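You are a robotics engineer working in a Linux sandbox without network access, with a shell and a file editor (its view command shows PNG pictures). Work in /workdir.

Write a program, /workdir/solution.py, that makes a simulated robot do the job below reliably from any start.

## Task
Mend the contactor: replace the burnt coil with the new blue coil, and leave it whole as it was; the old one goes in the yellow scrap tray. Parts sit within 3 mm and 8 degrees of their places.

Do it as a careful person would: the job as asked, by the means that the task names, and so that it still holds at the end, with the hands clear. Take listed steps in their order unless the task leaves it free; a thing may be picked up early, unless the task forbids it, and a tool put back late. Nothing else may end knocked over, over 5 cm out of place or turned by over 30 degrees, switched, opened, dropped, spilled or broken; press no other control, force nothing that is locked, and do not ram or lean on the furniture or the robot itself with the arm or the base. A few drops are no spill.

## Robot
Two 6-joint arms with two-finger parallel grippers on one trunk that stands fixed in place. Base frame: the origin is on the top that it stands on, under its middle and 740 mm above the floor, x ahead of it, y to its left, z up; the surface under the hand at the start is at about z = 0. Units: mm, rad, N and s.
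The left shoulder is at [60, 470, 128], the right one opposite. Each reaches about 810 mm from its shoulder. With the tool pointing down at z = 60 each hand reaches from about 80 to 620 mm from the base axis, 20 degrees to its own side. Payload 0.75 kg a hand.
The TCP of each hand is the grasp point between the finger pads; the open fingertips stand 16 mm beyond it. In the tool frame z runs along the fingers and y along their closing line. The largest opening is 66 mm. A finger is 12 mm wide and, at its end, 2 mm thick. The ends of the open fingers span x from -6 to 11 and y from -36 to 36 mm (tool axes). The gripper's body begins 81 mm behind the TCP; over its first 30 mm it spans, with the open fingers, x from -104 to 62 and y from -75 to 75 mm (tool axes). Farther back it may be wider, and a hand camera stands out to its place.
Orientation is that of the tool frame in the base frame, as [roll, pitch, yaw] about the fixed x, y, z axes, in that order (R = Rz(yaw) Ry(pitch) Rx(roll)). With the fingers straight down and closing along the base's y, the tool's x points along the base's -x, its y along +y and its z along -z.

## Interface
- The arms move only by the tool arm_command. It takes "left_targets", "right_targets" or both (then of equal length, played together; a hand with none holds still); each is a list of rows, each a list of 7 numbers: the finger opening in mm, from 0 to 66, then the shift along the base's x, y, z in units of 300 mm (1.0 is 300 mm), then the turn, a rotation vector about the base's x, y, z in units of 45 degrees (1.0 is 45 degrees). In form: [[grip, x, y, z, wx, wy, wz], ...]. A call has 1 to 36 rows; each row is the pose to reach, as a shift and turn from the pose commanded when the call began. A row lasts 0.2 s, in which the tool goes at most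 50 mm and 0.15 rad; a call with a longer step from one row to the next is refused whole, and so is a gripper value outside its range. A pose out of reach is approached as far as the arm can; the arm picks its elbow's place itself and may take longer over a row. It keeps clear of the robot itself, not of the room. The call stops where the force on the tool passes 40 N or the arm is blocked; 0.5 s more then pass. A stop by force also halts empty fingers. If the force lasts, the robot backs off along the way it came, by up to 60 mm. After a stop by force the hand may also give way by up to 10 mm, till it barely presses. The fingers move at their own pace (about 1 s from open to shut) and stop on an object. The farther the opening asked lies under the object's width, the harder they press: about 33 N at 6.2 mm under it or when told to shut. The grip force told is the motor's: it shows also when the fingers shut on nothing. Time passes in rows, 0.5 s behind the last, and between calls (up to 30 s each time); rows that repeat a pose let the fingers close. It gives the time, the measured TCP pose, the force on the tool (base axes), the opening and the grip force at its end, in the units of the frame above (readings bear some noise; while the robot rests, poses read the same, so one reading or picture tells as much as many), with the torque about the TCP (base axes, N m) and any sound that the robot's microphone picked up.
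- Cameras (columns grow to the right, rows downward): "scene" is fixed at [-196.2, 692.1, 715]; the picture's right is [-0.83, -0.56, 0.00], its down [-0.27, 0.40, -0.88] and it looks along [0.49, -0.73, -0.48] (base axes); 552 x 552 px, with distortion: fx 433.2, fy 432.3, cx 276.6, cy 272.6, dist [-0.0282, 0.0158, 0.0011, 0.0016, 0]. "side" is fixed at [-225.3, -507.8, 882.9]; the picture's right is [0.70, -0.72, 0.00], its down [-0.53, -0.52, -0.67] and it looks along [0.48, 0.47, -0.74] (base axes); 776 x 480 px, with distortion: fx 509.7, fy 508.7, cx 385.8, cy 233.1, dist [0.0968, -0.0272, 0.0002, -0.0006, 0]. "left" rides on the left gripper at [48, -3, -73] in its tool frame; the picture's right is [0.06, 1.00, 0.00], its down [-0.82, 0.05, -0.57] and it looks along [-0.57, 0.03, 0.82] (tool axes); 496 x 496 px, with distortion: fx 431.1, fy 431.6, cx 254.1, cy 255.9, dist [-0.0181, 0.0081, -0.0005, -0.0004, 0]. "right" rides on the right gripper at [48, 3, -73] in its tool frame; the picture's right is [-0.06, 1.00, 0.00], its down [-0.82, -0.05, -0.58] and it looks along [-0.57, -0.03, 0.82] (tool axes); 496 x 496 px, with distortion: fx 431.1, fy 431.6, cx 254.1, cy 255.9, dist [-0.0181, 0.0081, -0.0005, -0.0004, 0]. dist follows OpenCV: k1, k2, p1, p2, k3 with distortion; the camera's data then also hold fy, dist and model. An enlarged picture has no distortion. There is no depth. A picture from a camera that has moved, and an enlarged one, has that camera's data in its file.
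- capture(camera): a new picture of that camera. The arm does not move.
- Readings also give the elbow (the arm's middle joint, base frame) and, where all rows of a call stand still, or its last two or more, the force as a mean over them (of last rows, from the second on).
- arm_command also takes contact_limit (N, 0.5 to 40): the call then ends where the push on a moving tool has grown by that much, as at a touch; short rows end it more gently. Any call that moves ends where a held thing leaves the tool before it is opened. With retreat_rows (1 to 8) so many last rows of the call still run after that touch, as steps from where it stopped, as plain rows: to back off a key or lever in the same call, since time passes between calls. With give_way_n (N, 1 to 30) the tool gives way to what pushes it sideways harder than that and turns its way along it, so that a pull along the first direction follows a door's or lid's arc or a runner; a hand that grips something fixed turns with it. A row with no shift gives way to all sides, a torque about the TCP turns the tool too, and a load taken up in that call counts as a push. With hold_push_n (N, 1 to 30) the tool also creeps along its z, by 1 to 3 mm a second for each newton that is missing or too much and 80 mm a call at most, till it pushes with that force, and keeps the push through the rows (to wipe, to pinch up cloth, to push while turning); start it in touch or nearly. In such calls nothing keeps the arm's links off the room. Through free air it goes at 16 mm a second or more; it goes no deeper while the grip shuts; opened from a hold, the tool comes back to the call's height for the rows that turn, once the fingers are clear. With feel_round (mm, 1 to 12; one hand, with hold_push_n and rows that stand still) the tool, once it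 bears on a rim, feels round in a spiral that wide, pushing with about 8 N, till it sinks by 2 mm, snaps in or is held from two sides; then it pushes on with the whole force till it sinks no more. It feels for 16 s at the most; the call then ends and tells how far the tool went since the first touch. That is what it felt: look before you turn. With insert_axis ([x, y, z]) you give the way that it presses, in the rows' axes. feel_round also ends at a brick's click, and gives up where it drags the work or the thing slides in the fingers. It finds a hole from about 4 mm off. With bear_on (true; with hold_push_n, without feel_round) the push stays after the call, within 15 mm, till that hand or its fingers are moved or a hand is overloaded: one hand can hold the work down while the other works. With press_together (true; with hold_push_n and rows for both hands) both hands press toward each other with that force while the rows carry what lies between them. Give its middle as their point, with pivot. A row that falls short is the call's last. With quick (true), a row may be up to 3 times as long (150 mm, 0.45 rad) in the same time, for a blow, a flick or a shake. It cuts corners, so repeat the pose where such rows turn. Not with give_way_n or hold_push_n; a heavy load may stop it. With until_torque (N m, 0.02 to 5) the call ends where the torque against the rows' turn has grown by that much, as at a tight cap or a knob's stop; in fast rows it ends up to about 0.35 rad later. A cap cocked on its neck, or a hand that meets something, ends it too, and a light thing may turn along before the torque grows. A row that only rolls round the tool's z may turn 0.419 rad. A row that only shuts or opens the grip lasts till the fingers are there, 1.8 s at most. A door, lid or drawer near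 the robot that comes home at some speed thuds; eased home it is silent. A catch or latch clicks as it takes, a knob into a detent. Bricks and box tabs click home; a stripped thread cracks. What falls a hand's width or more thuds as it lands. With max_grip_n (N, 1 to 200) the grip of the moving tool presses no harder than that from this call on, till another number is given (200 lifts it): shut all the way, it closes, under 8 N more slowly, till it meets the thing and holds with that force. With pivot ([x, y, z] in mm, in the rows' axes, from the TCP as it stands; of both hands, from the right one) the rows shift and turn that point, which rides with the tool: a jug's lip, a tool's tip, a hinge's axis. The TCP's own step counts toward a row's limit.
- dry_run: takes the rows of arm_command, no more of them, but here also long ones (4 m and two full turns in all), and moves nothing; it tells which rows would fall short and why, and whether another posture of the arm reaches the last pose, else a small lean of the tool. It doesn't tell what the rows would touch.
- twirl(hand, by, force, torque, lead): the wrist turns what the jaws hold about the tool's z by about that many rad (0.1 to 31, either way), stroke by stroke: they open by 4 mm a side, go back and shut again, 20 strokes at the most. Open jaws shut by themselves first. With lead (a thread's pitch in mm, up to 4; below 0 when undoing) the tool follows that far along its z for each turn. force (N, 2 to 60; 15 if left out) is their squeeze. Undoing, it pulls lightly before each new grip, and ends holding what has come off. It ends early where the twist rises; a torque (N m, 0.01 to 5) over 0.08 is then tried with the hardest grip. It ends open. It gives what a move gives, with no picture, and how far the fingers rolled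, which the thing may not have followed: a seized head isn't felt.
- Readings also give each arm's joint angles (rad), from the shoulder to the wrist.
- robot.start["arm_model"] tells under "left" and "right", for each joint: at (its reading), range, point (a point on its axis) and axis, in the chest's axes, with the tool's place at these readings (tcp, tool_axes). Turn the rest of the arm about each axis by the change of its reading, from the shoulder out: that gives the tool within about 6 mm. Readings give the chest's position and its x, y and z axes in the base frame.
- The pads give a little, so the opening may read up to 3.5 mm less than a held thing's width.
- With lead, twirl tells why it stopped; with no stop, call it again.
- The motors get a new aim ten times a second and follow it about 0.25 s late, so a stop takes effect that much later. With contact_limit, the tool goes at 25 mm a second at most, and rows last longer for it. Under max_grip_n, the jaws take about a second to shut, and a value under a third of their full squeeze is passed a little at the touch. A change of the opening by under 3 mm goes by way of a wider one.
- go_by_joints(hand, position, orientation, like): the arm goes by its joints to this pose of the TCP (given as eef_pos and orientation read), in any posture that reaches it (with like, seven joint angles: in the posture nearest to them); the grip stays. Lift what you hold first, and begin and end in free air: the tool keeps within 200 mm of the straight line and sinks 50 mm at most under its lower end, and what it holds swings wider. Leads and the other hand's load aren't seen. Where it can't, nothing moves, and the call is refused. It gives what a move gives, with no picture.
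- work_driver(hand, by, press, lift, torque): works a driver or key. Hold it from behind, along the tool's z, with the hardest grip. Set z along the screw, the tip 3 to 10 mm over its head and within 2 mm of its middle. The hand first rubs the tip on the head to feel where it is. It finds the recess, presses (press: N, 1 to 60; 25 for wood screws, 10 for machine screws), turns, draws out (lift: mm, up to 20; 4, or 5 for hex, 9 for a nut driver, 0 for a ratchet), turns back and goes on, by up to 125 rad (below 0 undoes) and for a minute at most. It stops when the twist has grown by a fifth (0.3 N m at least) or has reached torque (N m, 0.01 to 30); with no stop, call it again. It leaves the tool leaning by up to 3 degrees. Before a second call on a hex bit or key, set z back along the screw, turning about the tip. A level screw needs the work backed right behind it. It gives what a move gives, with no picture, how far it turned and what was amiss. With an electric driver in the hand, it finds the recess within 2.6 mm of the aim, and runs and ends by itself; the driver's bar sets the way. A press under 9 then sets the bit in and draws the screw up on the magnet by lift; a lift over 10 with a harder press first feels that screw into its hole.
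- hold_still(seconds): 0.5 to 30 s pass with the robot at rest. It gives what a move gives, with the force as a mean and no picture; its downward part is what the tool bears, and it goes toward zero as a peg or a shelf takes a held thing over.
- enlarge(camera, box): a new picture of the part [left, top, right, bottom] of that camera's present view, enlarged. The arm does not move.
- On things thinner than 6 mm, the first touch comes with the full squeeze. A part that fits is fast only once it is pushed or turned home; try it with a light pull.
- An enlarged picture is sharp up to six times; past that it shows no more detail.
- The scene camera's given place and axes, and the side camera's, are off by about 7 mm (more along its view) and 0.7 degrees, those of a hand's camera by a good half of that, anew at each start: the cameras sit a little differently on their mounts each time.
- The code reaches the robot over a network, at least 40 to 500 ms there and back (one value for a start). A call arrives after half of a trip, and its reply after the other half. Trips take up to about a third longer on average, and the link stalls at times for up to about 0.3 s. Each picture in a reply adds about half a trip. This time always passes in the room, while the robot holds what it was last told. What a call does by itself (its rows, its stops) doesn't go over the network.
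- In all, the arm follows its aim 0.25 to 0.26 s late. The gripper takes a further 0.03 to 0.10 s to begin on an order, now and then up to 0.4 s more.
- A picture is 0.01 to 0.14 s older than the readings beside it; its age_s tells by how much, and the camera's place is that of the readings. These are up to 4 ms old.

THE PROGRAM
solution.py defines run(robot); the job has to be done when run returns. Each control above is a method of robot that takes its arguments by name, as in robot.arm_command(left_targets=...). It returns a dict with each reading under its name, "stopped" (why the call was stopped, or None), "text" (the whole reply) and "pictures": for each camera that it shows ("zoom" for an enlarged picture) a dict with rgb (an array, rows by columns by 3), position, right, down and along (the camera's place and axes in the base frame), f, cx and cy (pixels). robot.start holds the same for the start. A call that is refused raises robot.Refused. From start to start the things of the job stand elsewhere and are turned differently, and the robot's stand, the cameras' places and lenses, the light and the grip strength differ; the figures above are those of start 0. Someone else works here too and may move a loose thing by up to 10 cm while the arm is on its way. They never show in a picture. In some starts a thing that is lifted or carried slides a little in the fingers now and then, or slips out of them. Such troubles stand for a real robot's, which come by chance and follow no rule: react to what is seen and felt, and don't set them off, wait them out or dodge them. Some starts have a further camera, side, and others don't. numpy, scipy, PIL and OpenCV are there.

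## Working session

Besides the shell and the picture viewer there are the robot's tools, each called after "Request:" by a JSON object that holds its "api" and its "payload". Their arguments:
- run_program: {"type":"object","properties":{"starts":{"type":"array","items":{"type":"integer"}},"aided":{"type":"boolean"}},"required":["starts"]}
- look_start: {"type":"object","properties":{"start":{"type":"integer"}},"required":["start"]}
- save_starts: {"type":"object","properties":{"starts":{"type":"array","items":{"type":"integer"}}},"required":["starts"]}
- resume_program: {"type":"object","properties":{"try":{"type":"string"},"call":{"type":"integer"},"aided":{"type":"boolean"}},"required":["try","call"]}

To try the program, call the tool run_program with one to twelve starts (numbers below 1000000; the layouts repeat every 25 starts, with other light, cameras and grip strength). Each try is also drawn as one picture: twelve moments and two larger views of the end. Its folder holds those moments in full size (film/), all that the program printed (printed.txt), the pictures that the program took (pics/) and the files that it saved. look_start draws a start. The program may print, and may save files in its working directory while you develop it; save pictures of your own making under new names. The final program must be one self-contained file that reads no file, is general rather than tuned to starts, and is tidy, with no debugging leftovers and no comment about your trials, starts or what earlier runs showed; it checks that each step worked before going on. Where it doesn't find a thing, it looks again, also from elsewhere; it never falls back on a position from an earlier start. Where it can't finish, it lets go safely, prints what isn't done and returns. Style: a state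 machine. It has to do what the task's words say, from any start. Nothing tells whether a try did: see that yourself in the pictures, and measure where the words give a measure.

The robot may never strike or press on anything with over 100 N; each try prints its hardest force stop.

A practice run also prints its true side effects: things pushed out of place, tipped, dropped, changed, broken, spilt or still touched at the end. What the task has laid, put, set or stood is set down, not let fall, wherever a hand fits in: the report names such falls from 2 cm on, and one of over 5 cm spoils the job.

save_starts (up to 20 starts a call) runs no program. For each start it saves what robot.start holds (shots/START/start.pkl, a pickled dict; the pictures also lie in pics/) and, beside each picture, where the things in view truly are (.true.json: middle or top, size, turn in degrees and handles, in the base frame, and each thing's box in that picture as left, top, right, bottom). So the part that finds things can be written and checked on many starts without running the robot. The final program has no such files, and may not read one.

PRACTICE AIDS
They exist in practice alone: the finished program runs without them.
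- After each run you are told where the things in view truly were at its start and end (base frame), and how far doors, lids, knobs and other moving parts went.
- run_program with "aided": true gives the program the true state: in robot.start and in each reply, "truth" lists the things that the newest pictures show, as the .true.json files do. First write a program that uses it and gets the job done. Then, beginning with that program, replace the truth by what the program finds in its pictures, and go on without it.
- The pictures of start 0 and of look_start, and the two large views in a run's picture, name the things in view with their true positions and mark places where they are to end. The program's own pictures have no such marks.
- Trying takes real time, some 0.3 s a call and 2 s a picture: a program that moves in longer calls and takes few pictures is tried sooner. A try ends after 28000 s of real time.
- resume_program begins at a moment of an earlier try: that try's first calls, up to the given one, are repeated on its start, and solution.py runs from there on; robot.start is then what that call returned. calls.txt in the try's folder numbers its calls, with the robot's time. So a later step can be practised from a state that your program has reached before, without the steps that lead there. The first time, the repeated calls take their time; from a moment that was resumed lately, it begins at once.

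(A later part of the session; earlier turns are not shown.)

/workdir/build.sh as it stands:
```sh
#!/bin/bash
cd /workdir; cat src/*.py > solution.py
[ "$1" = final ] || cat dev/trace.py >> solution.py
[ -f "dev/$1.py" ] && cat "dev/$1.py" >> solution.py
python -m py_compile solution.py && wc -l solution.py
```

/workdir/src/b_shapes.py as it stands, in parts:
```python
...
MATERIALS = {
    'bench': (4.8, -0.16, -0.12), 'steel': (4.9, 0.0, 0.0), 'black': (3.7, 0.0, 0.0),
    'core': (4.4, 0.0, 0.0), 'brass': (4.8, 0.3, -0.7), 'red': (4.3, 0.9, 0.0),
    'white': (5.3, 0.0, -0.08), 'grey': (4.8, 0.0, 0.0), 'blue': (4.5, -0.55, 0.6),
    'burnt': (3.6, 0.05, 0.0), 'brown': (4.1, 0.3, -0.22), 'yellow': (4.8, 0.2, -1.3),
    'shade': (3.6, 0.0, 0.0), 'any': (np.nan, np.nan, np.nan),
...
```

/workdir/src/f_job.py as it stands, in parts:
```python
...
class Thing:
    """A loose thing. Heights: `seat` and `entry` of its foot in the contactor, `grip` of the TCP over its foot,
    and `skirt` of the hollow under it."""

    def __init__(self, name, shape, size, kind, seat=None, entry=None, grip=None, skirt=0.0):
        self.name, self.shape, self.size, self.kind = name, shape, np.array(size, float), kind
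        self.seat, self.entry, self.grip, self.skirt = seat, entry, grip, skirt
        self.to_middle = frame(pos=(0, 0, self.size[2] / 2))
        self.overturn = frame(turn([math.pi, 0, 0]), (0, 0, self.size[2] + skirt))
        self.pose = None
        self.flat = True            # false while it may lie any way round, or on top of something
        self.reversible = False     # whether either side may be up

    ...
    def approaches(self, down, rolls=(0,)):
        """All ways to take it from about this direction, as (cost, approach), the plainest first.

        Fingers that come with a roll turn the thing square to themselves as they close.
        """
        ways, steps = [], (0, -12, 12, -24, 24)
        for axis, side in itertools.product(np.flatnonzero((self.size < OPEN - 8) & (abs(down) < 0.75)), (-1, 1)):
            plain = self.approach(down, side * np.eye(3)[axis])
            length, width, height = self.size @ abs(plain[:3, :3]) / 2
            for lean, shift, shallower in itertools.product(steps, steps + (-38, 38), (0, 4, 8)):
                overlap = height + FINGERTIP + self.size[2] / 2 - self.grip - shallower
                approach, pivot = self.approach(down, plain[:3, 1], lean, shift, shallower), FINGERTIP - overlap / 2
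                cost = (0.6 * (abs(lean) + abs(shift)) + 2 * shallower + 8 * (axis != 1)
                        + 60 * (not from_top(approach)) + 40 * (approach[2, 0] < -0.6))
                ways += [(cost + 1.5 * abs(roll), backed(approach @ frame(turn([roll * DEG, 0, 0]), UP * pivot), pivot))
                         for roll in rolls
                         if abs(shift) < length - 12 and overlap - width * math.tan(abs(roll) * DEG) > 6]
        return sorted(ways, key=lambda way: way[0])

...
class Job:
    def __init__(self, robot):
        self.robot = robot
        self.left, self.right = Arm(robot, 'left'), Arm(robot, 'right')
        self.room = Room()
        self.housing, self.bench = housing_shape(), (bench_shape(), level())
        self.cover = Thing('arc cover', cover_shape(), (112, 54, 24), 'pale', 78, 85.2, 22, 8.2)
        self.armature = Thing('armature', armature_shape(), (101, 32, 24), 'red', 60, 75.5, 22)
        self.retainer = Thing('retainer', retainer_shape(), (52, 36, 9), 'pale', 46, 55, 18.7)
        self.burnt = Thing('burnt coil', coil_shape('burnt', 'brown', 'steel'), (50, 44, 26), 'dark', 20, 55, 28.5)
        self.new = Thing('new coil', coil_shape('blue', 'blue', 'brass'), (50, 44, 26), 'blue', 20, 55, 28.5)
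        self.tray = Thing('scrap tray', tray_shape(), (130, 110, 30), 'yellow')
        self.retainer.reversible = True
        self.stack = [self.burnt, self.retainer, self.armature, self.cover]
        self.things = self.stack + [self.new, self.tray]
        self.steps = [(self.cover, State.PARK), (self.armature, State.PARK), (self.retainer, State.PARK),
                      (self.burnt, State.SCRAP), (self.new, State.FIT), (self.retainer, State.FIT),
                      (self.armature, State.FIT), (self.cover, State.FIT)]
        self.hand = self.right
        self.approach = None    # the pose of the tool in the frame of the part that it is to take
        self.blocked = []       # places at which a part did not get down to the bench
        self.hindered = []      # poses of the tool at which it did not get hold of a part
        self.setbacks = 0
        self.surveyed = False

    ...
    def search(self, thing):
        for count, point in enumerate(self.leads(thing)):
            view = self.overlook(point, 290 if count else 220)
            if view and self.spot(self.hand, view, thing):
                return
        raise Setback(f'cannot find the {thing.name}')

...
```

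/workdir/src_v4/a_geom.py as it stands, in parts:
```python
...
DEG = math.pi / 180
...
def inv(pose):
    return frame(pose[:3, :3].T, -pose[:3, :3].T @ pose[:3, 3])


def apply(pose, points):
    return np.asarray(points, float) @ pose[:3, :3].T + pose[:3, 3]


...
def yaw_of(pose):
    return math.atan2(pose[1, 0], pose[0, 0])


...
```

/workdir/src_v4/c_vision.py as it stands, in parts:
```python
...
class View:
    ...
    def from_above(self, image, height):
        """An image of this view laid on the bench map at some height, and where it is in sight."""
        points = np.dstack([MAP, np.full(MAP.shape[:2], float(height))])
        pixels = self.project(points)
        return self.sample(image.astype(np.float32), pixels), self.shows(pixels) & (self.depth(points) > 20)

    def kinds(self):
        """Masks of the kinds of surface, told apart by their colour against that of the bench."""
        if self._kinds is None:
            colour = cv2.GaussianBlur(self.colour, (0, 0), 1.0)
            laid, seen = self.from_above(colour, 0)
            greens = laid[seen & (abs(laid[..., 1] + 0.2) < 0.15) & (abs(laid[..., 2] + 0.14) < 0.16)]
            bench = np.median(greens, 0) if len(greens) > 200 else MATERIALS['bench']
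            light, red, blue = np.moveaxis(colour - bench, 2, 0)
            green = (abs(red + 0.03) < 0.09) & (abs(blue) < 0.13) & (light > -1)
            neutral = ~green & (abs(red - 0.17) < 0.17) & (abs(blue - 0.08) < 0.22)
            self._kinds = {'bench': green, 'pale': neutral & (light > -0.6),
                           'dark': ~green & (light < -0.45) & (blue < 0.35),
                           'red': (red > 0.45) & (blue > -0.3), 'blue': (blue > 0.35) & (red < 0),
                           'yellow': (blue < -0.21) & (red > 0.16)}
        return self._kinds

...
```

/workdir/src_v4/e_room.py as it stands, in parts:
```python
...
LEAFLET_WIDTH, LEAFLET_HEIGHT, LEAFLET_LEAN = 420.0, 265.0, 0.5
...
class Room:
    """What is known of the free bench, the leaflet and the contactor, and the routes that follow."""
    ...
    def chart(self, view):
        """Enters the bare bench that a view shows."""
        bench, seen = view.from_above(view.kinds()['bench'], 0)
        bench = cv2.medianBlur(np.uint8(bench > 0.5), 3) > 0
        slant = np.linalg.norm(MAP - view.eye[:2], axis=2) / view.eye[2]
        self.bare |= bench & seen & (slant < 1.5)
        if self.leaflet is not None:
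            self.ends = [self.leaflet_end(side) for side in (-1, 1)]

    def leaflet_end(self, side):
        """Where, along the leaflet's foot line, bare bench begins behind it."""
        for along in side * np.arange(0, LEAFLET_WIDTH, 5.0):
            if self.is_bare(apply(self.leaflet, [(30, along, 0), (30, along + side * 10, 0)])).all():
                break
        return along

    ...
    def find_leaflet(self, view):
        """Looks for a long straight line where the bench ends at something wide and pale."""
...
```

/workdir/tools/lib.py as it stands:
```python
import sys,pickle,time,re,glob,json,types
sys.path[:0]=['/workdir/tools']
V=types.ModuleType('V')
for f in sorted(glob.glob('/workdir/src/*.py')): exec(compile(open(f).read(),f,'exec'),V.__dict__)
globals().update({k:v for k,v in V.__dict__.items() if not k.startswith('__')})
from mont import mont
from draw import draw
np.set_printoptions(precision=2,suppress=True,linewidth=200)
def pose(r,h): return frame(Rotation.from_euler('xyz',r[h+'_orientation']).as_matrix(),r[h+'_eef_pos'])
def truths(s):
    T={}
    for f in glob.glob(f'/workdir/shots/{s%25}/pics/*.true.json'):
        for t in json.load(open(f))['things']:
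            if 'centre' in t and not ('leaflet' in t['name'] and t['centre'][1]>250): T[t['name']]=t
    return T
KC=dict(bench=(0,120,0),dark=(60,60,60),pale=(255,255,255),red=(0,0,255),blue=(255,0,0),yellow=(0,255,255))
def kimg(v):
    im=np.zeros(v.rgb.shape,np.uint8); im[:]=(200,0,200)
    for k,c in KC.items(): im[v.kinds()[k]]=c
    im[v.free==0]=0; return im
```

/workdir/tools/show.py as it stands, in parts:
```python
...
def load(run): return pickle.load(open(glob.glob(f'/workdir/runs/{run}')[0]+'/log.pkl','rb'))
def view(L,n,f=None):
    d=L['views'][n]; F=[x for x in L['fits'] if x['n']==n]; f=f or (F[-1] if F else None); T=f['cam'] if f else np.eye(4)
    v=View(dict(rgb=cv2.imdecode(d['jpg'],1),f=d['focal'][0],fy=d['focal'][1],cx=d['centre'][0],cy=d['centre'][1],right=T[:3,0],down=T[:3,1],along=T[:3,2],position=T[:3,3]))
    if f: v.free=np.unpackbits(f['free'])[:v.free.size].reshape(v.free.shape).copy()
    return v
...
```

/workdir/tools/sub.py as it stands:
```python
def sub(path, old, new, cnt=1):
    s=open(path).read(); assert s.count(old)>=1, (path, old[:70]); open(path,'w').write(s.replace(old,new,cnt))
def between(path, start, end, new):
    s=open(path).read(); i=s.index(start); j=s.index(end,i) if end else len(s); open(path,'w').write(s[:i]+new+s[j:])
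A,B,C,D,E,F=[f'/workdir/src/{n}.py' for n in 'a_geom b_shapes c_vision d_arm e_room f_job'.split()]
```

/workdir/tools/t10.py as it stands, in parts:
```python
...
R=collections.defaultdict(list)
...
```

View /workdir/view/a.png

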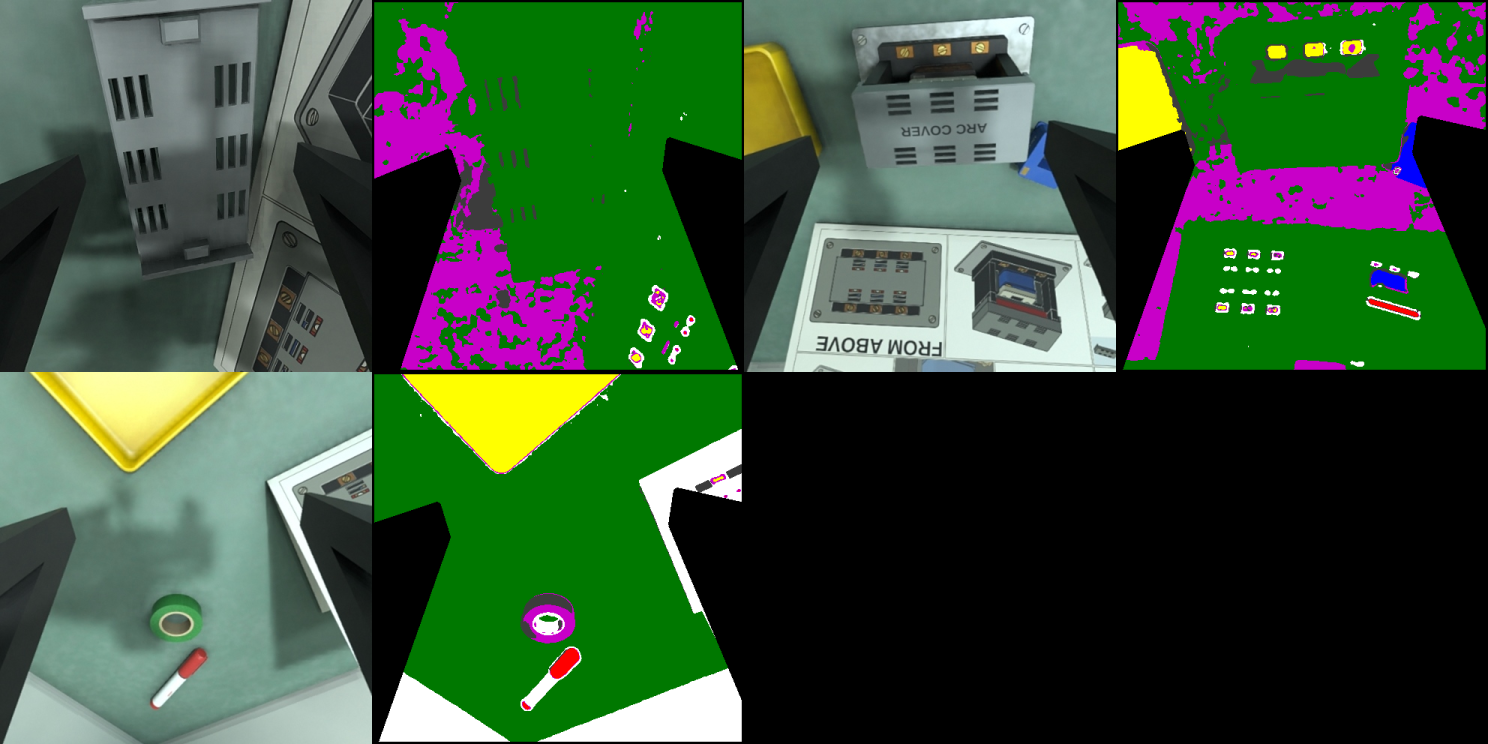

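```bash
cd /workdir/tools && cat > t22.py <<'E'
from show import *
def est(v):
    colour=cv2.GaussianBlur(v.colour,(0,0),1.0); laid,seen=v.from_above(colour,0)
    g=laid[seen&(abs(laid[...,1]+0.2)<0.15)&(abs(laid[...,2]+0.14)<0.16)]
    if len(g)<200: return None
    old=np.median(g,0); r0=np.percentile(g[:,1],15); new=np.median(g[abs(g[:,1]-r0)<0.04],0)
    return old,new,len(g)
for run in ('031_start90','027_start69','031_start82','031_start84','031_start88','030_start77','030_start60','026_start59'):
    L=load(run); out=[]
    for n in range(2,len(L['views'])):
        F=[x for x in L['fits'] if x['n']==n]
        if not F or L['views'][n]['focal'][0]!=L['views'][3]['focal'][0]: continue
        e=est(view(L,n,F[0]))
        if e: out.append(np.r_[n,e[0],e[1],e[2]])
    o=np.array(out); q=lambda c:np.percentile(o[:,c],[0,10,50,90,100])
    print(run,len(o),'\n  old r',q(2),'new r',q(5),'\n  new b',q(6),'light',q(4),'first',o[:4,5])
E
OMP_NUM_THREADS=1 python t22.py
```

```text
031_start90 110 
  old r [-0.22 -0.21 -0.2  -0.14 -0.08] new r [-0.23 -0.22 -0.21 -0.2  -0.18] 
  new b [-0.1  -0.09 -0.07 -0.07 -0.07] light [4.15 4.7  4.89 4.96 5.04] first [-0.22 -0.21 -0.22 -0.22]
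027_start69 75 
  old r [-0.25 -0.24 -0.23 -0.15 -0.12] new r [-0.26 -0.25 -0.24 -0.23 -0.22] 
  new b [-0.1  -0.09 -0.07 -0.07 -0.05] light [4.68 4.97 5.22 5.29 5.34] first [-0.25 -0.24 -0.25 -0.26]
031_start82 83 
  old r [-0.18 -0.16 -0.16 -0.13 -0.08] new r [-0.18 -0.16 -0.16 -0.15 -0.09] 
  new b [-0.15 -0.09 -0.08 -0.07 -0.06] light [4.82 4.96 5.07 5.14 5.26] first [-0.16 -0.16 -0.17 -0.18]
031_start84 85 
  old r [-0.17 -0.12 -0.11 -0.11 -0.09] new r [-0.17 -0.12 -0.11 -0.11 -0.09] 
  new b [-0.19 -0.17 -0.16 -0.16 -0.11] light [4.82 5.   5.07 5.12 5.31] first [-0.11 -0.11 -0.11 -0.13]
031_start88 96 
  old r [-0.13 -0.12 -0.11 -0.11 -0.1 ] new r [-0.13 -0.12 -0.11 -0.11 -0.1 ] 
  new b [-0.18 -0.17 -0.16 -0.16 -0.15] light [4.68 4.82 4.9  4.96 5.2 ] first [-0.12 -0.11 -0.12 -0.12]
030_start77 150 
  old r [-0.15 -0.14 -0.12 -0.12 -0.09] new r [-0.16 -0.14 -0.12 -0.12 -0.11] 
  new b [-0.14 -0.12 -0.12 -0.11 -0.1 ] light [4.58 5.02 5.19 5.27 5.33] first [-0.12 -0.12 -0.13 -0.13]
030_start60 140 
  old r [-0.17 -0.15 -0.11 -0.11 -0.1 ] new r [-0.17 -0.16 -0.11 -0.11 -0.1 ] 
  new b [-0.15 -0.14 -0.13 -0.1  -0.09] light [4.6  4.78 5.02 5.11 5.28] first [-0.11 -0.11 -0.11 -0.12]
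026_start59 81 
  old r [-0.18 -0.16 -0.15 -0.15 -0.11] new r [-0.18 -0.16 -0.16 -0.15 -0.14] 
  new b [-0.12 -0.11 -0.1  -0.1  -0.09] light [4.8  4.89 4.97 5.08 5.31] first [-0.16 -0.16 -0.16 -0.17]
```

```bash
cd /workdir && cat > /tmp/e4.py <<'E'
import sys; sys.path.insert(0,'/workdir/tools')
from sub import *
sub(C,"""            greens = laid[seen & (abs(laid[..., 1] + 0.2) < 0.15) & (abs(laid[..., 2] + 0.14) < 0.16)]
            bench = np.median(greens, 0) if len(greens) > 200 else MATERIALS['bench']
""","""            greens = laid[seen & (abs(laid[..., 1] + 0.2) < 0.17) & (abs(laid[..., 2] + 0.14) < 0.16)]
            bench = MATERIALS['bench']
            if len(greens) > 200:       # a colour cast makes grey things greenish, but the bench is greener
                bench = np.median(greens[greens[:, 1] < np.percentile(greens[:, 1], 10) + 0.04], 0)
""")
sub(E,"""            self.ends = [self.leaflet_end(side) for side in (-1, 1)]
""","""            ends = [self.leaflet_end(side) for side in (-1, 1)]
            if ends[1] - ends[0] > LEAFLET_WIDTH - 15:
                self.ends = ends
""")
between(F,'    """A loose thing. Heights','        self.to_middle','''    """A loose thing and its heights.

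    Of its foot in the contactor: `seat`, and `entry` where it first meets a rim. Over its foot: `grip` of the TCP,
    `flank` where its long sides begin, and `skirt` of the hollow under it.
    """

    def __init__(self, name, shape, size, kind, seat=None, entry=None, grip=None, flank=0.0, skirt=0.0):
        self.name, self.shape, self.size, self.kind = name, shape, np.array(size, float), kind
        self.seat, self.entry, self.grip, self.flank, self.skirt = seat, entry, grip, flank, skirt
''')
sub(F,"'pale', 78, 85.2, 22, 8.2)","'pale', 78, 85.2, 22, 8.2, 8.2)")
sub(F,"'red', 60, 75.5, 22)","'red', 60, 75.5, 22, 9.7)")
sub(F,"""            length, width, height = self.size @ abs(plain[:3, :3]) / 2
""","""            length, width, height = self.size @ abs(plain[:3, :3]) / 2
            height -= self.flank * max(plain[2, 2], 0)
""")
E
python /tmp/e4.py && cd tools && cat > t23.py <<'E'
from show import *
for d in sorted(glob.glob('/workdir/runs/03[01]*')+glob.glob('/workdir/runs/02[0-8]*')):
    run=d.split('/')[-1]
    try: L=load(run); R=Room(); R.housing=L['room']['housing']
    except Exception: continue
    T=[t for v in L['views'] if v['truth'] for t in v['truth'] if 'leaflet' in t['name'] and 'centre' in t and t['centre'][1]<250]
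    if not T: continue
    t=T[0]; ns=sorted({x['n'] for x in L['fits'] if x['name']=='housing'})
    v=view(L,ns[1],[x for x in L['fits'] if x['n']==ns[1]][0]); ok=R.find_leaflet(v)
    laid,seen=v.from_above(v.colour,0); b=np.median(laid[seen&(v.from_above(v.kinds()['bench'],0)[0]>0.5)],0)
    c=apply(inv(R.leaflet),t['centre']) if ok else [0]
    print(run[1:3]+'_'+run[9:],ns[1],f'{c[0]:.0f}',ok and round(yaw_of(R.leaflet)/DEG-t['yaw']-90),f'r{b[1]:.2f} b{b[2]:.2f}',end=' | ')
E
OMP_NUM_THREADS=1 python t23.py
```

```text
22_49 4 98 0 r-0.15 b-0.14 | 23_47 4 98 -1 r-0.12 b-0.13 | 23_50 4 96 1 r-0.17 b-0.13 | 23_51 4 95 0 r-0.09 b-0.15 | 23_52 4 110 0 r-0.14 b-0.14 | 24_47 4 98 -1 r-0.12 b-0.13 | 24_51 4 95 0 r-0.09 b-0.15 | 24_53 4 97 0 r-0.15 b-0.17 | 24_54 4 88 1 r-0.13 b-0.13 | 25_51 4 95 0 r-0.09 b-0.15 | 25_54 4 89 1 r-0.13 b-0.13 | 25_55 4 88 -2 r-0.17 b-0.06 | 25_56 4 101 0 r-0.14 b-0.11 | 26_49 4 99 0 r-0.14 b-0.14 | 26_57 4 102 1 r-0.10 b-0.15 | 26_58 4 96 0 r-0.16 b-0.12 | 26_59 4 104 -1 r-0.16 b-0.11 | 26_60 4 107 1 r-0.11 b-0.14 | 26_61 4 95 2 r-0.16 b-0.10 | 26_62 4 99 -1 r-0.14 b-0.16 | 26_63 4 103 0 r-0.15 b-0.08 | 26_64 4 99 -1 r-0.18 b-0.13 | 26_65 4 102 0 r-0.08 b-0.19 | 26_66 4 95 -1 r-0.18 b-0.13 | 26_67 4 102 -1 r-0.15 b-0.16 | 27_57 4 102 1 r-0.10 b-0.15 | 27_68 4 102 0 r-0.14 b-0.11 | 27_69 4 99 2 r-0.25 b-0.09 | 27_70 4 101 0 r-0.18 b-0.12 | 27_71 4 113 2 r-0.15 b-0.12 | 27_72 4 97 -1 r-0.17 b-0.10 | 27_73 4 103 -1 r-0.13 b-0.12 | 27_74 4 98 0 r-0.16 b-0.13 | 28_51 4 95 0 r-0.09 b-0.15 | 28_75 4 93 0 r-0.17 b-0.10 | 28_76 4 92 0 r-0.15 b-0.11 | 28_77 4 109 0 r-0.13 b-0.13 | 28_78 4 96 1 r-0.12 b-0.08 | 28_79 4 89 1 r-0.13 b-0.13 | 28_80 4 89 -2 r-0.14 b-0.12 | 28_81 4 104 0 r-0.15 b-0.13 | 30_60 4 108 1 r-0.11 b-0.14 | 30_64 4 99 0 r-0.18 b-0.13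 | 30_75 4 92 0 r-0.17 b-0.10 | 30_76 4 92 0 r-0.15 b-0.11 | 30_77 4 108 0 r-0.13 b-0.13 | 30_80 4 89 -1 r-0.14 b-0.12 | 31_82 4 97 -1 r-0.16 b-0.08 | 31_83 4 99 0 r-0.15 b-0.13 | 31_84 4 105 0 r-0.11 b-0.18 | 31_85 4 106 -1 r-0.13 b-0.16 | 31_86 4 92 1 r-0.16 b-0.09 | 31_87 4 99 -1 r-0.13 b-0.12 | 31_88 4 102 1 r-0.11 b-0.17 | 31_89 4 100 -1 r-0.15 b-0.12 | 31_90 4 97 -1 r-0.21 b-0.08 | 31_91 4 93 -1 r-0.14 b-0.13 | 31_92 4 102 -2 r-0.16 b-0.12 | 31_93 4 102 0 r-0.16 b-0.14 | 
```

```bash
cd /workdir && ./build.sh drop
```

```text
2034 solution.py
```

Request:
{"api": "run_program", "payload": {"starts": [90,69,94,95,96,97,98,99], "aided": true}}

```text
start 90: the program ran to its end; ended at 649 s after 322 calls; force stops 0; side effects: none; picture: runs/032_start90/film.png
truly, at the start (base frame, mm): new blue coil middle [152.0, 4.0, 13.0], turned -86.0 degrees; white coil retainer middle [250.0, -70.0, 51.0], turned -90.0 degrees; red armature middle [250.0, -70.0, 72.0], turned -90.0 degrees; grey arc cover middle [250.0, -70.0, 90.0], turned -90.0 degrees; burnt coil middle [250.0, -70.0, 33.0], turned -90.0 degrees; scrap tray top [267.0, -311.0, 4.0], turned -102.0 degrees; clear fuse cover middle [320.0, 210.0, 18.0], turned -90.0 degrees; green fuse middle [220.0, 225.0, 15.0], turned -90.0 degrees; leaflet middle [546.0, -47.0, 133.0], turned -91.0 degrees; clear fuse cover middle [320.0, 270.0, 18.0], turned -90.0 degrees; yellow scrap tray middle [267.0, -311.0, 15.0], turned -102.0 degrees; red fuse middle [220.0, 271.0, 15.0], turned -90.0 degrees; green fuse middle [220.0, 317.0, 15.0], turned -90.0 degrees; clear fuse cover middle [320.0, 330.0, 18.0], turned -90.0 degrees; insulating tape middle [495.0, -400.0, 10.0], turned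 90.0 degrees
truly, at the end (base frame, mm): new blue coil middle [250.0, -70.0, 33.0], turned -90.0 degrees; white coil retainer middle [251.0, -70.0, 51.0], turned 90.0 degrees; red armature middle [250.0, -69.0, 72.0], turned -90.0 degrees; grey arc cover middle [250.0, -70.0, 90.0], turned -90.0 degrees; burnt coil middle [268.0, -311.0, 17.0], turned -131.0 degrees; scrap tray top [267.0, -313.0, 4.0], turned -101.0 degrees; clear fuse cover middle [320.0, 330.0, 18.0], turned -90.0 degrees; yellow scrap tray middle [267.0, -313.0, 15.0], turned -101.0 degrees; green fuse middle [220.0, 317.0, 15.0], turned -90.0 degrees; clear fuse cover middle [320.0, 270.0, 18.0], turned -90.0 degrees; red fuse middle [220.0, 271.0, 15.0], turned -90.0 degrees; insulating tape middle [495.0, -400.0, 10.0], turned 90.0 degrees; clear fuse cover middle [320.0, 210.0, 18.0], turned -90.0 degrees; green fuse middle [220.0, 225.0, 15.0], turned -90.0 degrees; leaflet middle [554.0, 510.0, 133.0], turned -90.0 degrees; marker pen middle [595.0, -470.0, 9.0], turned 115.0 degrees
PARK: the retainer slipped out of the fingers
FIT: the new coil slipped out of the fingers
GRASP: the arc cover is no longer under the hand
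FIT: the arc cover slipped out of the fingers
The contactor is mended and the burnt coil lies in the scrap tray.

start 69: the program ran to its end; ended at 851 s after 453 calls; force stops 0; side effects: none; picture: runs/032_start69/film.png
truly, at the start (base frame, mm): new blue coil middle [322.0, 28.0, 13.0], turned -26.0 degrees; white coil retainer middle [250.0, -70.0, 51.0], turned -90.0 degrees; red armature middle [250.0, -70.0, 72.0], turned -90.0 degrees; grey arc cover middle [250.0, -70.0, 90.0], turned -90.0 degrees; burnt coil middle [250.0, -70.0, 33.0], turned -90.0 degrees; scrap tray top [265.0, -266.0, 4.0], turned -85.0 degrees; yellow scrap tray middle [265.0, -266.0, 15.0], turned -85.0 degrees; leaflet middle [522.0, -33.0, 133.0], turned -96.0 degrees; clear fuse cover middle [320.0, 210.0, 18.0], turned -90.0 degrees; insulating tape middle [495.0, -400.0, 10.0], turned 90.0 degrees; green fuse middle [220.0, 225.0, 15.0], turned -90.0 degrees; clear fuse cover middle [320.0, 270.0, 18.0], turned -90.0 degrees; red fuse middle [220.0, 271.0, 15.0], turned -90.0 degrees; green fuse middle [220.0, 317.0, 15.0], turned -90.0 degrees; clear fuse cover middle [320.0, 330.0, 18.0], turned -90.0 degrees; marker pen middle [595.0, -470.0, 9.0], turned 115.0 degrees
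truly, at the end (base frame, mm): new blue coil middle [250.0, -70.0, 33.0], turned -90.0 degrees; white coil retainer middle [249.0, -70.0, 51.0], turned -90.0 degrees; red armature middle [250.0, -69.0, 72.0], turned -90.0 degrees; grey arc cover middle [250.0, -70.0, 90.0], turned -90.0 degrees; burnt coil middle [272.0, -287.0, 17.0], turned 59.0 degrees; scrap tray top [268.0, -287.0, 4.0], turned -91.0 degrees; clear fuse cover middle [320.0, 330.0, 18.0], turned -90.0 degrees; clear fuse cover middle [320.0, 270.0, 18.0], turned -90.0 degrees; green fuse middle [220.0, 317.0, 15.0], turned -90.0 degrees; yellow scrap tray middle [268.0, -287.0, 15.0], turned -91.0 degrees; red fuse middle [220.0, 271.0, 15.0], turned -90.0 degrees; clear fuse cover middle [320.0, 224.0, 18.0], turned -76.0 degrees; insulating tape middle [495.0, -400.0, 10.0], turned 90.0 degrees; green fuse middle [220.0, 225.0, 15.0], turned -90.0 degrees; leaflet middle [554.0, 510.0, 133.0], turned -90.0 degrees; marker pen middle [595.0, -470.0, 9.0], turned 115.0 degrees
SCRAP: the burnt coil slipped out of the fingers
SCRAP: the burnt coil slipped out of the fingers
PARK: the burnt coil slipped out of the fingers
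FIT: the new coil slipped out of the fingers
FIT: the retainer slipped out of the fingers
The contactor is mended and the burnt coil lies in the scrap tray.

start 94: the program ran to its end; ended at 975 s after 519 calls; force stops 0; side effects: none; picture: runs/032_start94/film.png
truly, at the start (base frame, mm): new blue coil middle [322.0, 28.0, 13.0], turned -26.0 degrees; white coil retainer middle [250.0, -70.0, 51.0], turned -90.0 degrees; grey arc cover middle [250.0, -70.0, 90.0], turned -90.0 degrees; burnt coil middle [250.0, -70.0, 33.0], turned -90.0 degrees; scrap tray top [265.0, -266.0, 4.0], turned -85.0 degrees; leaflet middle [522.0, -33.0, 133.0], turned -96.0 degrees; yellow scrap tray middle [265.0, -266.0, 15.0], turned -85.0 degrees; clear fuse cover middle [320.0, 210.0, 18.0], turned -90.0 degrees; clear fuse cover middle [320.0, 270.0, 18.0], turned -90.0 degrees; green fuse middle [220.0, 225.0, 15.0], turned -90.0 degrees; insulating tape middle [495.0, -400.0, 10.0], turned 90.0 degrees; red fuse middle [220.0, 271.0, 15.0], turned -90.0 degrees; clear fuse cover middle [320.0, 330.0, 18.0], turned -90.0 degrees; green fuse middle [220.0, 317.0, 15.0], turned -90.0 degrees; marker pen middle [595.0, -470.0, 9.0], turned 115.0 degrees
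truly, at the end (base frame, mm): new blue coil middle [250.0, -70.0, 33.0], turned -90.0 degrees; white coil retainer middle [250.0, -70.0, 51.0], turned -90.0 degrees; red armature middle [250.0, -69.0, 72.0], turned -90.0 degrees; grey arc cover middle [250.0, -70.0, 90.0], turned -90.0 degrees; burnt coil middle [269.0, -287.0, 17.0], turned 159.0 degrees; scrap tray top [268.0, -286.0, 4.0], turned -81.0 degrees; clear fuse cover middle [320.0, 330.0, 18.0], turned -90.0 degrees; clear fuse cover middle [320.0, 270.0, 18.0], turned -90.0 degrees; green fuse middle [220.0, 317.0, 15.0], turned -90.0 degrees; yellow scrap tray middle [268.0, -286.0, 15.0], turned -81.0 degrees; red fuse middle [220.0, 271.0, 15.0], turned -90.0 degrees; clear fuse cover middle [320.0, 210.0, 18.0], turned -90.0 degrees; insulating tape middle [495.0, -400.0, 10.0], turned 90.0 degrees; leaflet middle [554.0, 510.0, 133.0], turned -90.0 degrees; green fuse middle [220.0, 225.0, 15.0], turned -90.0 degrees; marker pen middle [595.0, -470.0, 9.0], turned 115.0 degrees
PARK: the armature slipped out of the fingers
LIFT: the retainer slipped out of the fingers
SCRAP: the burnt coil slipped out of the fingers
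GRASP: the fingers did not get the burnt coil
GRASP: the new coil is no longer under the hand
LIFT: the new coil slipped out of the fingers
The contactor is mended and the burnt coil lies in the scrap tray.

start 95: the program ran to its end; ended at 314 s after 249 calls; force stops 0; side effects: none; picture: runs/032_start95/film.png
truly, at the start (base frame, mm): new blue coil middle [113.0, -78.0, 13.0], turned 61.0 degrees; white coil retainer middle [250.0, -120.0, 51.0], turned -90.0 degrees; grey arc cover middle [250.0, -120.0, 90.0], turned -90.0 degrees; burnt coil middle [250.0, -120.0, 33.0], turned -90.0 degrees; scrap tray top [298.0, -316.0, 4.0], turned -67.0 degrees; insulating tape middle [495.0, -450.0, 10.0], turned 90.0 degrees; leaflet middle [554.0, 460.0, 133.0], turned -90.0 degrees; yellow scrap tray middle [298.0, -316.0, 15.0], turned -67.0 degrees; clear fuse cover middle [320.0, 280.0, 18.0], turned -90.0 degrees; green fuse middle [220.0, 267.0, 15.0], turned -90.0 degrees; clear fuse cover middle [320.0, 220.0, 18.0], turned -90.0 degrees; marker pen middle [595.0, -520.0, 9.0], turned 115.0 degrees; red fuse middle [220.0, 221.0, 15.0], turned -90.0 degrees; green fuse middle [220.0, 175.0, 15.0], turned -90.0 degrees; clear fuse cover middle [320.0, 160.0, 18.0], turned -90.0 degrees
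truly, at the end (base frame, mm): new blue coil middle [113.0, -78.0, 13.0], turned 61.0 degrees; white coil retainer middle [250.0, -120.0, 51.0], turned -90.0 degrees; red armature middle [445.0, -326.0, 12.0], turned -90.0 degrees; grey arc cover middle [142.0, -197.0, 12.0], turned -90.0 degrees; burnt coil middle [249.0, -120.0, 33.0], turned -90.0 degrees; scrap tray top [298.0, -316.0, 4.0], turned -67.0 degrees; yellow scrap tray middle [298.0, -316.0, 15.0], turned -67.0 degrees; clear fuse cover middle [320.0, 280.0, 18.0], turned -90.0 degrees; green fuse middle [220.0, 267.0, 15.0], turned -90.0 degrees; clear fuse cover middle [320.0, 220.0, 18.0], turned -90.0 degrees; insulating tape middle [495.0, -450.0, 10.0], turned 90.0 degrees; leaflet middle [554.0, 460.0, 133.0], turned -90.0 degrees; red fuse middle [220.0, 221.0, 15.0], turned -90.0 degrees; clear fuse cover middle [320.0, 160.0, 18.0], turned -90.0 degrees; green fuse middle [220.0, 175.0, 15.0], turned -90.0 degrees; marker pen middle [595.0, -520.0, 9.0], turned 115.0 degrees
GRASP: the fingers did not get the armature
GRASP: the fingers did not get the armature
PARK: something is in the way of the armature
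GRASP: the fingers did not get the retainer
GRASP: the fingers did not get the retainer
GRASP: the fingers did not get the retainer
GRASP: the fingers did not get the retainer
GRASP: the fingers did not get the retainer
GRASP: the fingers did not get the retainer
GRASP: the fingers did not get the retainer
GRASP: the fingers did not get the retainer
Not done: park the retainer, scrap the burnt coil, fit the new coil, fit the retainer, fit the armature, fit the arc cover

start 96: the program ran to its end; ended at 478 s after 241 calls; force stops 0; side effects: none; picture: runs/032_start96/film.png
truly, at the start (base frame, mm): new blue coil middle [233.0, 137.0, 13.0], turned 46.0 degrees; white coil retainer middle [250.0, -70.0, 51.0], turned -90.0 degrees; red armature middle [250.0, -70.0, 72.0], turned -90.0 degrees; grey arc cover middle [250.0, -70.0, 90.0], turned -90.0 degrees; burnt coil middle [250.0, -70.0, 33.0], turned -90.0 degrees; scrap tray top [220.0, -257.0, 4.0], turned -104.0 degrees; leaflet middle [482.0, 39.0, 133.0], turned -95.0 degrees; yellow scrap tray middle [220.0, -257.0, 15.0], turned -104.0 degrees; clear fuse cover middle [320.0, 210.0, 18.0], turned -90.0 degrees; green fuse middle [220.0, 225.0, 15.0], turned -90.0 degrees; insulating tape middle [495.0, -400.0, 10.0], turned 90.0 degrees; clear fuse cover middle [320.0, 270.0, 18.0], turned -90.0 degrees; red fuse middle [220.0, 271.0, 15.0], turned -90.0 degrees; green fuse middle [220.0, 317.0, 15.0], turned -90.0 degrees; clear fuse cover middle [320.0, 330.0, 18.0], turned -90.0 degrees; marker pen middle [595.0, -470.0, 9.0], turned 115.0 degrees
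truly, at the end (base frame, mm): new blue coil middle [164.0, 56.0, 13.0], turned 91.0 degrees; white coil retainer middle [250.0, -70.0, 51.0], turned -90.0 degrees; grey arc cover middle [250.0, -70.0, 90.0], turned -90.0 degrees; burnt coil middle [250.0, -70.0, 33.0], turned -90.0 degrees; scrap tray top [220.0, -257.0, 4.0], turned -104.0 degrees; clear fuse cover middle [320.0, 330.0, 18.0], turned -90.0 degrees; clear fuse cover middle [320.0, 270.0, 18.0], turned -90.0 degrees; green fuse middle [220.0, 317.0, 15.0], turned -90.0 degrees; red fuse middle [220.0, 271.0, 15.0], turned -90.0 degrees; insulating tape middle [495.0, -400.0, 10.0], turned 90.0 degrees; clear fuse cover middle [319.0, 223.0, 18.0], turned -114.0 degrees; yellow scrap tray middle [220.0, -257.0, 15.0], turned -104.0 degrees; leaflet middle [554.0, 510.0, 133.0], turned -90.0 degrees; green fuse middle [220.0, 225.0, 15.0], turned -90.0 degrees; marker pen middle [595.0, -470.0, 9.0], turned 115.0 degrees; leaflet middle [483.0, 39.0, 133.0], turned -95.0 degrees
GRASP: the new coil is no longer under the hand
LIFT: the new coil slipped out of the fingers
GRASP: the fingers met something at the new coil
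GRASP: the right arm was stopped: stopped in row 1 (right hand): the arm was blocked (hand on something outside); the commanded pose is now the measured one
GRASP: the fingers met something at the new coil
GRASP: the fingers met something at the new coil
GRASP: the fingers met something at the new coil
GRASP: the fingers do not get to the new coil
Not done: park the new coil, park the arc cover, park the armature, park the retainer, scrap the burnt coil, fit the new coil, fit the retainer, fit the armature, fit the arc cover

start 97: the program ran to its end; ended at 770 s after 424 calls; force stops 0; side effects: none; picture: runs/032_start97/film.png
truly, at the start (base frame, mm): new blue coil middle [207.0, 131.0, 13.0], turned -137.0 degrees; white coil retainer middle [250.0, -70.0, 51.0], turned -90.0 degrees; red armature middle [250.0, -70.0, 72.0], turned -90.0 degrees; grey arc cover middle [250.0, -70.0, 90.0], turned -90.0 degrees; burnt coil middle [250.0, -70.0, 33.0], turned -90.0 degrees; scrap tray top [222.0, -230.0, 4.0], turned -77.0 degrees; leaflet middle [554.0, 510.0, 133.0], turned -90.0 degrees; leaflet middle [446.0, -110.0, 133.0], turned -92.0 degrees; clear fuse cover middle [320.0, 330.0, 18.0], turned -90.0 degrees; yellow scrap tray middle [222.0, -230.0, 15.0], turned -77.0 degrees; insulating tape middle [495.0, -400.0, 10.0], turned 90.0 degrees; clear fuse cover middle [320.0, 270.0, 18.0], turned -90.0 degrees; green fuse middle [220.0, 317.0, 15.0], turned -90.0 degrees; red fuse middle [220.0, 271.0, 15.0], turned -90.0 degrees; clear fuse cover middle [320.0, 210.0, 18.0], turned -90.0 degrees; marker pen middle [595.0, -470.0, 9.0], turned 115.0 degrees
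truly, at the end (base frame, mm): new blue coil middle [250.0, -69.0, 33.0], turned 90.0 degrees; white coil retainer middle [251.0, -69.0, 51.0], turned -90.0 degrees; red armature middle [250.0, -69.0, 72.0], turned -90.0 degrees; grey arc cover middle [250.0, -70.0, 90.0], turned -90.0 degrees; burnt coil middle [223.0, -229.0, 17.0], turned -107.0 degrees; scrap tray top [222.0, -230.0, 4.0], turned -77.0 degrees; clear fuse cover middle [320.0, 330.0, 18.0], turned -90.0 degrees; clear fuse cover middle [321.0, 278.0, 18.0], turned -97.0 degrees; green fuse middle [220.0, 317.0, 15.0], turned -90.0 degrees; red fuse middle [220.0, 271.0, 15.0], turned -90.0 degrees; clear fuse cover middle [340.0, 229.0, 18.0], turned -109.0 degrees; insulating tape middle [495.0, -400.0, 10.0], turned 90.0 degrees; green fuse middle [220.0, 225.0, 15.0], turned -90.0 degrees; yellow scrap tray middle [222.0, -230.0, 15.0], turned -77.0 degrees; leaflet middle [554.0, 510.0, 133.0], turned -90.0 degrees; leaflet middle [446.0, -110.0, 133.0], turned -92.0 degrees
PARK: the new coil slipped out of the fingers
GRASP: the fingers do not get to the new coil
PARK: the arc cover slipped out of the fingers
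PARK: the armature slipped out of the fingers
LIFT: the new coil slipped out of the fingers
The contactor is mended and the burnt coil lies in the scrap tray.

start 98: the program ran to its end; ended at 600 s after 249 calls; force stops 0; side effects: none; picture: runs/032_start98/film.png
truly, at the start (base frame, mm): new blue coil middle [75.0, 68.0, 13.0], turned -67.0 degrees; white coil retainer middle [250.0, -70.0, 51.0], turned -90.0 degrees; red armature middle [250.0, -70.0, 72.0], turned -90.0 degrees; grey arc cover middle [250.0, -70.0, 90.0], turned -90.0 degrees; burnt coil middle [250.0, -70.0, 33.0], turned -90.0 degrees; scrap tray top [214.0, -290.0, 4.0], turned -63.0 degrees; leaflet middle [439.0, -54.0, 133.0], turned -88.0 degrees; clear fuse cover middle [320.0, 210.0, 18.0], turned -90.0 degrees; green fuse middle [220.0, 225.0, 15.0], turned -90.0 degrees; yellow scrap tray middle [214.0, -290.0, 15.0], turned -63.0 degrees; clear fuse cover middle [320.0, 270.0, 18.0], turned -90.0 degrees; red fuse middle [220.0, 271.0, 15.0], turned -90.0 degrees; insulating tape middle [495.0, -400.0, 10.0], turned 90.0 degrees; green fuse middle [220.0, 317.0, 15.0], turned -90.0 degrees; clear fuse cover middle [320.0, 330.0, 18.0], turned -90.0 degrees; marker pen middle [595.0, -470.0, 9.0], turned 115.0 degrees
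truly, at the end (base frame, mm): new blue coil middle [124.0, -82.0, 13.0], turned 90.0 degrees; white coil retainer middle [250.0, -70.0, 51.0], turned -90.0 degrees; red armature middle [250.0, -70.0, 72.0], turned -90.0 degrees; grey arc cover middle [113.0, 83.0, 12.0], turned 134.0 degrees; burnt coil middle [250.0, -70.0, 33.0], turned -90.0 degrees; scrap tray top [214.0, -290.0, 4.0], turned -63.0 degrees; clear fuse cover middle [320.0, 330.0, 18.0], turned -90.0 degrees; green fuse middle [220.0, 317.0, 15.0], turned -90.0 degrees; clear fuse cover middle [320.0, 270.0, 18.0], turned -90.0 degrees; yellow scrap tray middle [214.0, -290.0, 15.0], turned -63.0 degrees; red fuse middle [220.0, 271.0, 15.0], turned -90.0 degrees; clear fuse cover middle [320.0, 210.0, 18.0], turned -90.0 degrees; insulating tape middle [495.0, -400.0, 10.0], turned 90.0 degrees; green fuse middle [220.0, 225.0, 15.0], turned -90.0 degrees; leaflet middle [554.0, 510.0, 133.0], turned -90.0 degrees; marker pen middle [595.0, -470.0, 9.0], turned 115.0 degrees
PARK: the new coil slipped out of the fingers
PARK: the arc cover slipped out of the fingers
GRASP: the fingers did not get the arc cover
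OFFER: it found no way there; nothing moved
OFFER: it found no way there; nothing moved
OFFER: it found no way there; nothing moved
OFFER: it found no way there; nothing moved
OFFER: it found no way there; nothing moved
OFFER: it found no way there; nothing moved
Not done: park the arc cover, park the armature, park the retainer, scrap the burnt coil, fit the new coil, fit the retainer, fit the armature, fit the arc cover

start 99: the program ran to its end; ended at 1008 s after 501 calls; force stops 0; side effects: none; picture: runs/032_start99/film.png
truly, at the start (base frame, mm): new blue coil middle [275.0, 61.0, 13.0], turned -173.0 degrees; white coil retainer middle [250.0, -70.0, 51.0], turned -90.0 degrees; red armature middle [250.0, -70.0, 72.0], turned -90.0 degrees; grey arc cover middle [250.0, -70.0, 90.0], turned -90.0 degrees; burnt coil middle [250.0, -70.0, 33.0], turned -90.0 degrees; scrap tray top [276.0, -241.0, 4.0], turned -78.0 degrees; leaflet middle [554.0, 510.0, 133.0], turned -90.0 degrees; yellow scrap tray middle [276.0, -241.0, 15.0], turned -78.0 degrees; clear fuse cover middle [320.0, 330.0, 18.0], turned -90.0 degrees; clear fuse cover middle [320.0, 270.0, 18.0], turned -90.0 degrees; green fuse middle [220.0, 317.0, 15.0], turned -90.0 degrees; red fuse middle [220.0, 271.0, 15.0], turned -90.0 degrees; clear fuse cover middle [320.0, 210.0, 18.0], turned -90.0 degrees; leaflet middle [533.0, 15.0, 133.0], turned -74.0 degrees; insulating tape middle [495.0, -400.0, 10.0], turned 90.0 degrees; green fuse middle [220.0, 225.0, 15.0], turned -90.0 degrees
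truly, at the end (base frame, mm): new blue coil middle [251.0, -70.0, 33.0], turned -90.0 degrees; white coil retainer middle [250.0, -70.0, 51.0], turned -90.0 degrees; grey arc cover middle [250.0, -70.0, 90.0], turned -90.0 degrees; burnt coil middle [293.0, -331.0, 17.0], turned -5.0 degrees; scrap tray top [292.0, -329.0, 4.0], turned -65.0 degrees; clear fuse cover middle [320.0, 330.0, 18.0], turned -90.0 degrees; yellow scrap tray middle [292.0, -329.0, 15.0], turned -65.0 degrees; green fuse middle [220.0, 317.0, 15.0], turned -90.0 degrees; clear fuse cover middle [320.0, 270.0, 18.0], turned -90.0 degrees; red fuse middle [220.0, 271.0, 15.0], turned -90.0 degrees; insulating tape middle [495.0, -400.0, 10.0], turned 90.0 degrees; clear fuse cover middle [320.0, 210.0, 18.0], turned -90.0 degrees; green fuse middle [220.0, 225.0, 15.0], turned -90.0 degrees; leaflet middle [554.0, 510.0, 133.0], turned -90.0 degrees; marker pen middle [595.0, -470.0, 9.0], turned 115.0 degrees
PARK: the new coil slipped out of the fingers
OFFER: the new coil slipped out of the fingers
PARK: the new coil slipped out of the fingers
PARK: the armature slipped out of the fingers
PARK: the retainer slipped out of the fingers
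SCRAP: the burnt coil slipped out of the fingers
The contactor is mended and the burnt coil lies in the scrap tray.
```

```bash
cd /workdir && grep -E " g0 |!!|== (PARK|LIFT)|hold=" runs/032_start95/trace.txt | cut -c1-150 | head -40; cat > tools/t24.py <<'E'
import glob,re,collections
W={'arc cover':54,'armature':32,'retainer':36,'burnt coil':44,'new coil':44}
rows=[]
for d in sorted(glob.glob('/workdir/runs/0[23]*')):
    try: L=open(d+'/trace.txt').read().split('\n')
    except: continue
    part=None; got=collections.defaultdict(list); prev=''
    for l in L:
        m=re.search(r'== GRASP (.*)',l)
        if m: part=m[1]
        m=re.search(r' r #\d+ cmd n2 g0 .* o([\d.]+) ',l)
        if m and part and not got[part]: got[part].append(float(m[1])-W[part])
    rows.append((d.split('/')[-1],[got[p][0] if got[p] else 0 for p in W]))
for r in sorted(rows,key=lambda r:r[1][2])[:6]+sorted(rows,key=lambda r:r[1][2])[-3:]: print(r[0],' '.join(f'{x:5.1f}' for x in r[1]))
E
python tools/t24.py
```

```text
  52.3  r #31 cmd n2 g0 (249.6 -122.6 99.8 y-90.4 t0.1) o51.0 F [4.1 4.4 0.4]   
  52.3 == LIFT arc cover
  53.7  r #32 cmd n4 g0 (246.6 -122.7 112.8 y-90.6 t0.5) o51.0 F [ 0.2  0.6 -4.4]   heard: pop
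  53.7 == PARK arc cover
  55.7  r #34 cmd n1 g0 (246.9 -122.0 125.1 y-90.5 t0.4) o51.0 F [ 0.4  2.  -4.6]   
  57.7  r #35 cmd n7 g0 (358.5 -122.2 107.5 y-90.5 t0.5) o51.0 F [-3.4 -3.3 -1.3]   
  59.2  r #36 cmd n5 g0 (364.3 -113.8 59.1 y-90.5 t0.1) o51.0 F [0.2 0.5 1. ]   
  61.6  r #38 cmd n6 g0 (361.8 -117.1 31.2 y-90.3 t0.2) o51.0 F [0.  1.9 1.6] cont=16  
  63.8  r #39 cmd n8 g0 (361.1 -117.5 28.2 y-90.3 t0.1) o50.9 F [-0.4  0.3 -1. ] hold=3  
  67.0  r #41 cmd n8 g0 (361.1 -117.5 28.1 y-90.1 t0.1) o50.9 F [-0.5  0.   2.4] hold=3  
  70.4  r #43 cmd n7 g0 (361.9 -117.9 102.6 y-90.3 t0.5) o50.9 F [ 0.5  1.3 -3.6]   
  73.4  r #44 cmd n12 g0 (146.3 -197.3 120.9 y-90.6 t2.1) o50.9 F [1.7 2.4 0. ]   
  74.2  r #45 cmd n1 g0 (141.1 -199.1 113.8 y-90.2 t0.6) o50.9 F [-1.   0.1  1.4]   
  75.8  r #46 cmd n5 g0 (142.2 -197.5 58.6 y-90.3 t0.4) o50.9 F [ 0.  -0.1  1.9]   
  78.3  r #48 cmd n6 g0 (142.0 -197.6 29.4 y-91.0 t0.3) o50.9 F [-0.2 -0.1  0.1] cont=16  
  80.5  r #49 cmd n8 g0 (142.2 -196.1 24.0 y-90.9 t0.4) o50.9 F [ 0.3 -2.1 10.7] hold=3  
  96.5  r #62 cmd n2 g0 (250.6 -123.1 81.2 y-90.7 t0.3) o34.7 F [ 1.2 -0.6  3.2]   
  96.5 !! Setback('the fingers did not get the armature')
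 110.7  r #75 cmd n2 g0 (250.8 -122.9 81.0 y-90.3 t0.4) o34.9 F [-0.2 -1.4  3.2]   
 110.7 !! Setback('the fingers did not get the armature')
 127.0  r #91 cmd n2 g0 (250.8 -122.3 84.0 y-90.9 t0.3) o28.5 F [-2.  -2.6  1.2]   
 127.0 == LIFT armature
 128.8  r #92 cmd n6 g0 (251.5 -121.5 103.6 y-90.8 t0.4) o28.5 F [ 0.6  1.3 -4.5]   
 128.8 == PARK armature
 131.2  r #94 cmd n2 g0 (251.2 -122.0 124.1 y-90.9 t0.4) o28.5 F [ 0.4  0.8 -4.3]   
 133.6  r #95 cmd n9 g0 (205.6 32.6 99.3 y-90.5 t0.4) o28.5 F [-1.2 -5.9 -2.1]   
 135.0  r #96 cmd n4 g0 (202.8 34.3 61.9 y-91.0 t0.5) o28.5 F [ 0.5 -1.5  1.1]   
 137.5  r #98 cmd n6 g0 (202.2 33.9 32.4 y-90.5 t0.5) o28.5 F [ 0.6 -0.1  0.8] cont=16  
 139.7  r #99 cmd n8 g0 (201.9 33.6 30.5 y-90.5 t0.5) o28.5 F [-0.2 -1.1  0.3] hold=3  
 142.4  r #101 cmd n8 g0 (201.9 33.5 30.5 y-90.5 t0.6) o28.5 F [-1.2 -4.9  2.1] hold=3  
 145.0  r #103 cmd n6 g0 (202.7 35.7 86.2 y-90.5 t1.6) o28.5 F [ 0.2  1.7 -4.7]   
 146.6  r #104 cmd n5 g0 (283.8 29.3 105.3 y-91.3 t1.3) o28.5 F [-4.4 -7.8 -2.4]   
 147.4  r #105 cmd n1 g0 (280.5 34.5 98.0 y-90.7 t0.2) o28.5 F [-2.7 -8.4 -1.9]   
 148.8  r #106 cmd n4 g0 (282.2 32.0 57.9 y-90.6 t0.0) o28.5 F [ 0.1  0.8 -0.6]   
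 151.4  r #108 cmd n6 g0 (282.5 32.4 33.9 y-90.6 t0.2) o28.5 F [0.  0.5 0.9] cont=16  
 153.6  r #109 cmd n8 g0 (282.6 32.1 30.6 y-90.6 t0.3) o28.5 F [-0.8 -2.8 -0.9] hold=3  
 156.5  r #111 cmd n8 g0 (282.5 32.1 30.6 y-90.6 t0.3) o28.5 F [-0.6 -0.5  1.5] hold=3  
 159.3  r #113 cmd n6 g0 (283.1 30.9 89.0 y-90.7 t1.3) o28.5 F [ 0.7  2.5 -3.4]   
 161.5  r #114 cmd n8 g0 (132.4 36.7 79.8 y-90.7 t1.2) o28.5 F [ 0.1  7.9 -2. ]   
 162.5  r #115 cmd n2 g0 (132.7 34.9 64.9 y-90.7 t0.9) o28.5 F [1.1 0.9 0.4]   
031_start88  -0.9  -0.8  -1.4  -0.7  -0.4
024_start51  -1.1  -0.5  -1.3  -0.6  -0.5
024_start53  -0.8  -0.7  -1.3  -0.5  -0.5
026_start58  -0.9  -0.7  -1.3  -0.7  -0.6
026_start60  -0.9  -0.6  -1.3  -0.6  -0.5
026_start61  -1.0  -1.1  -1.3  -0.5  -0.5
032_start98  -0.8   0.0   0.0   0.0  -0.6
023_start52  -0.5  -0.4   7.2  -0.3  -0.5
032_start95  -3.0   2.7   7.5   0.0   0.0
```

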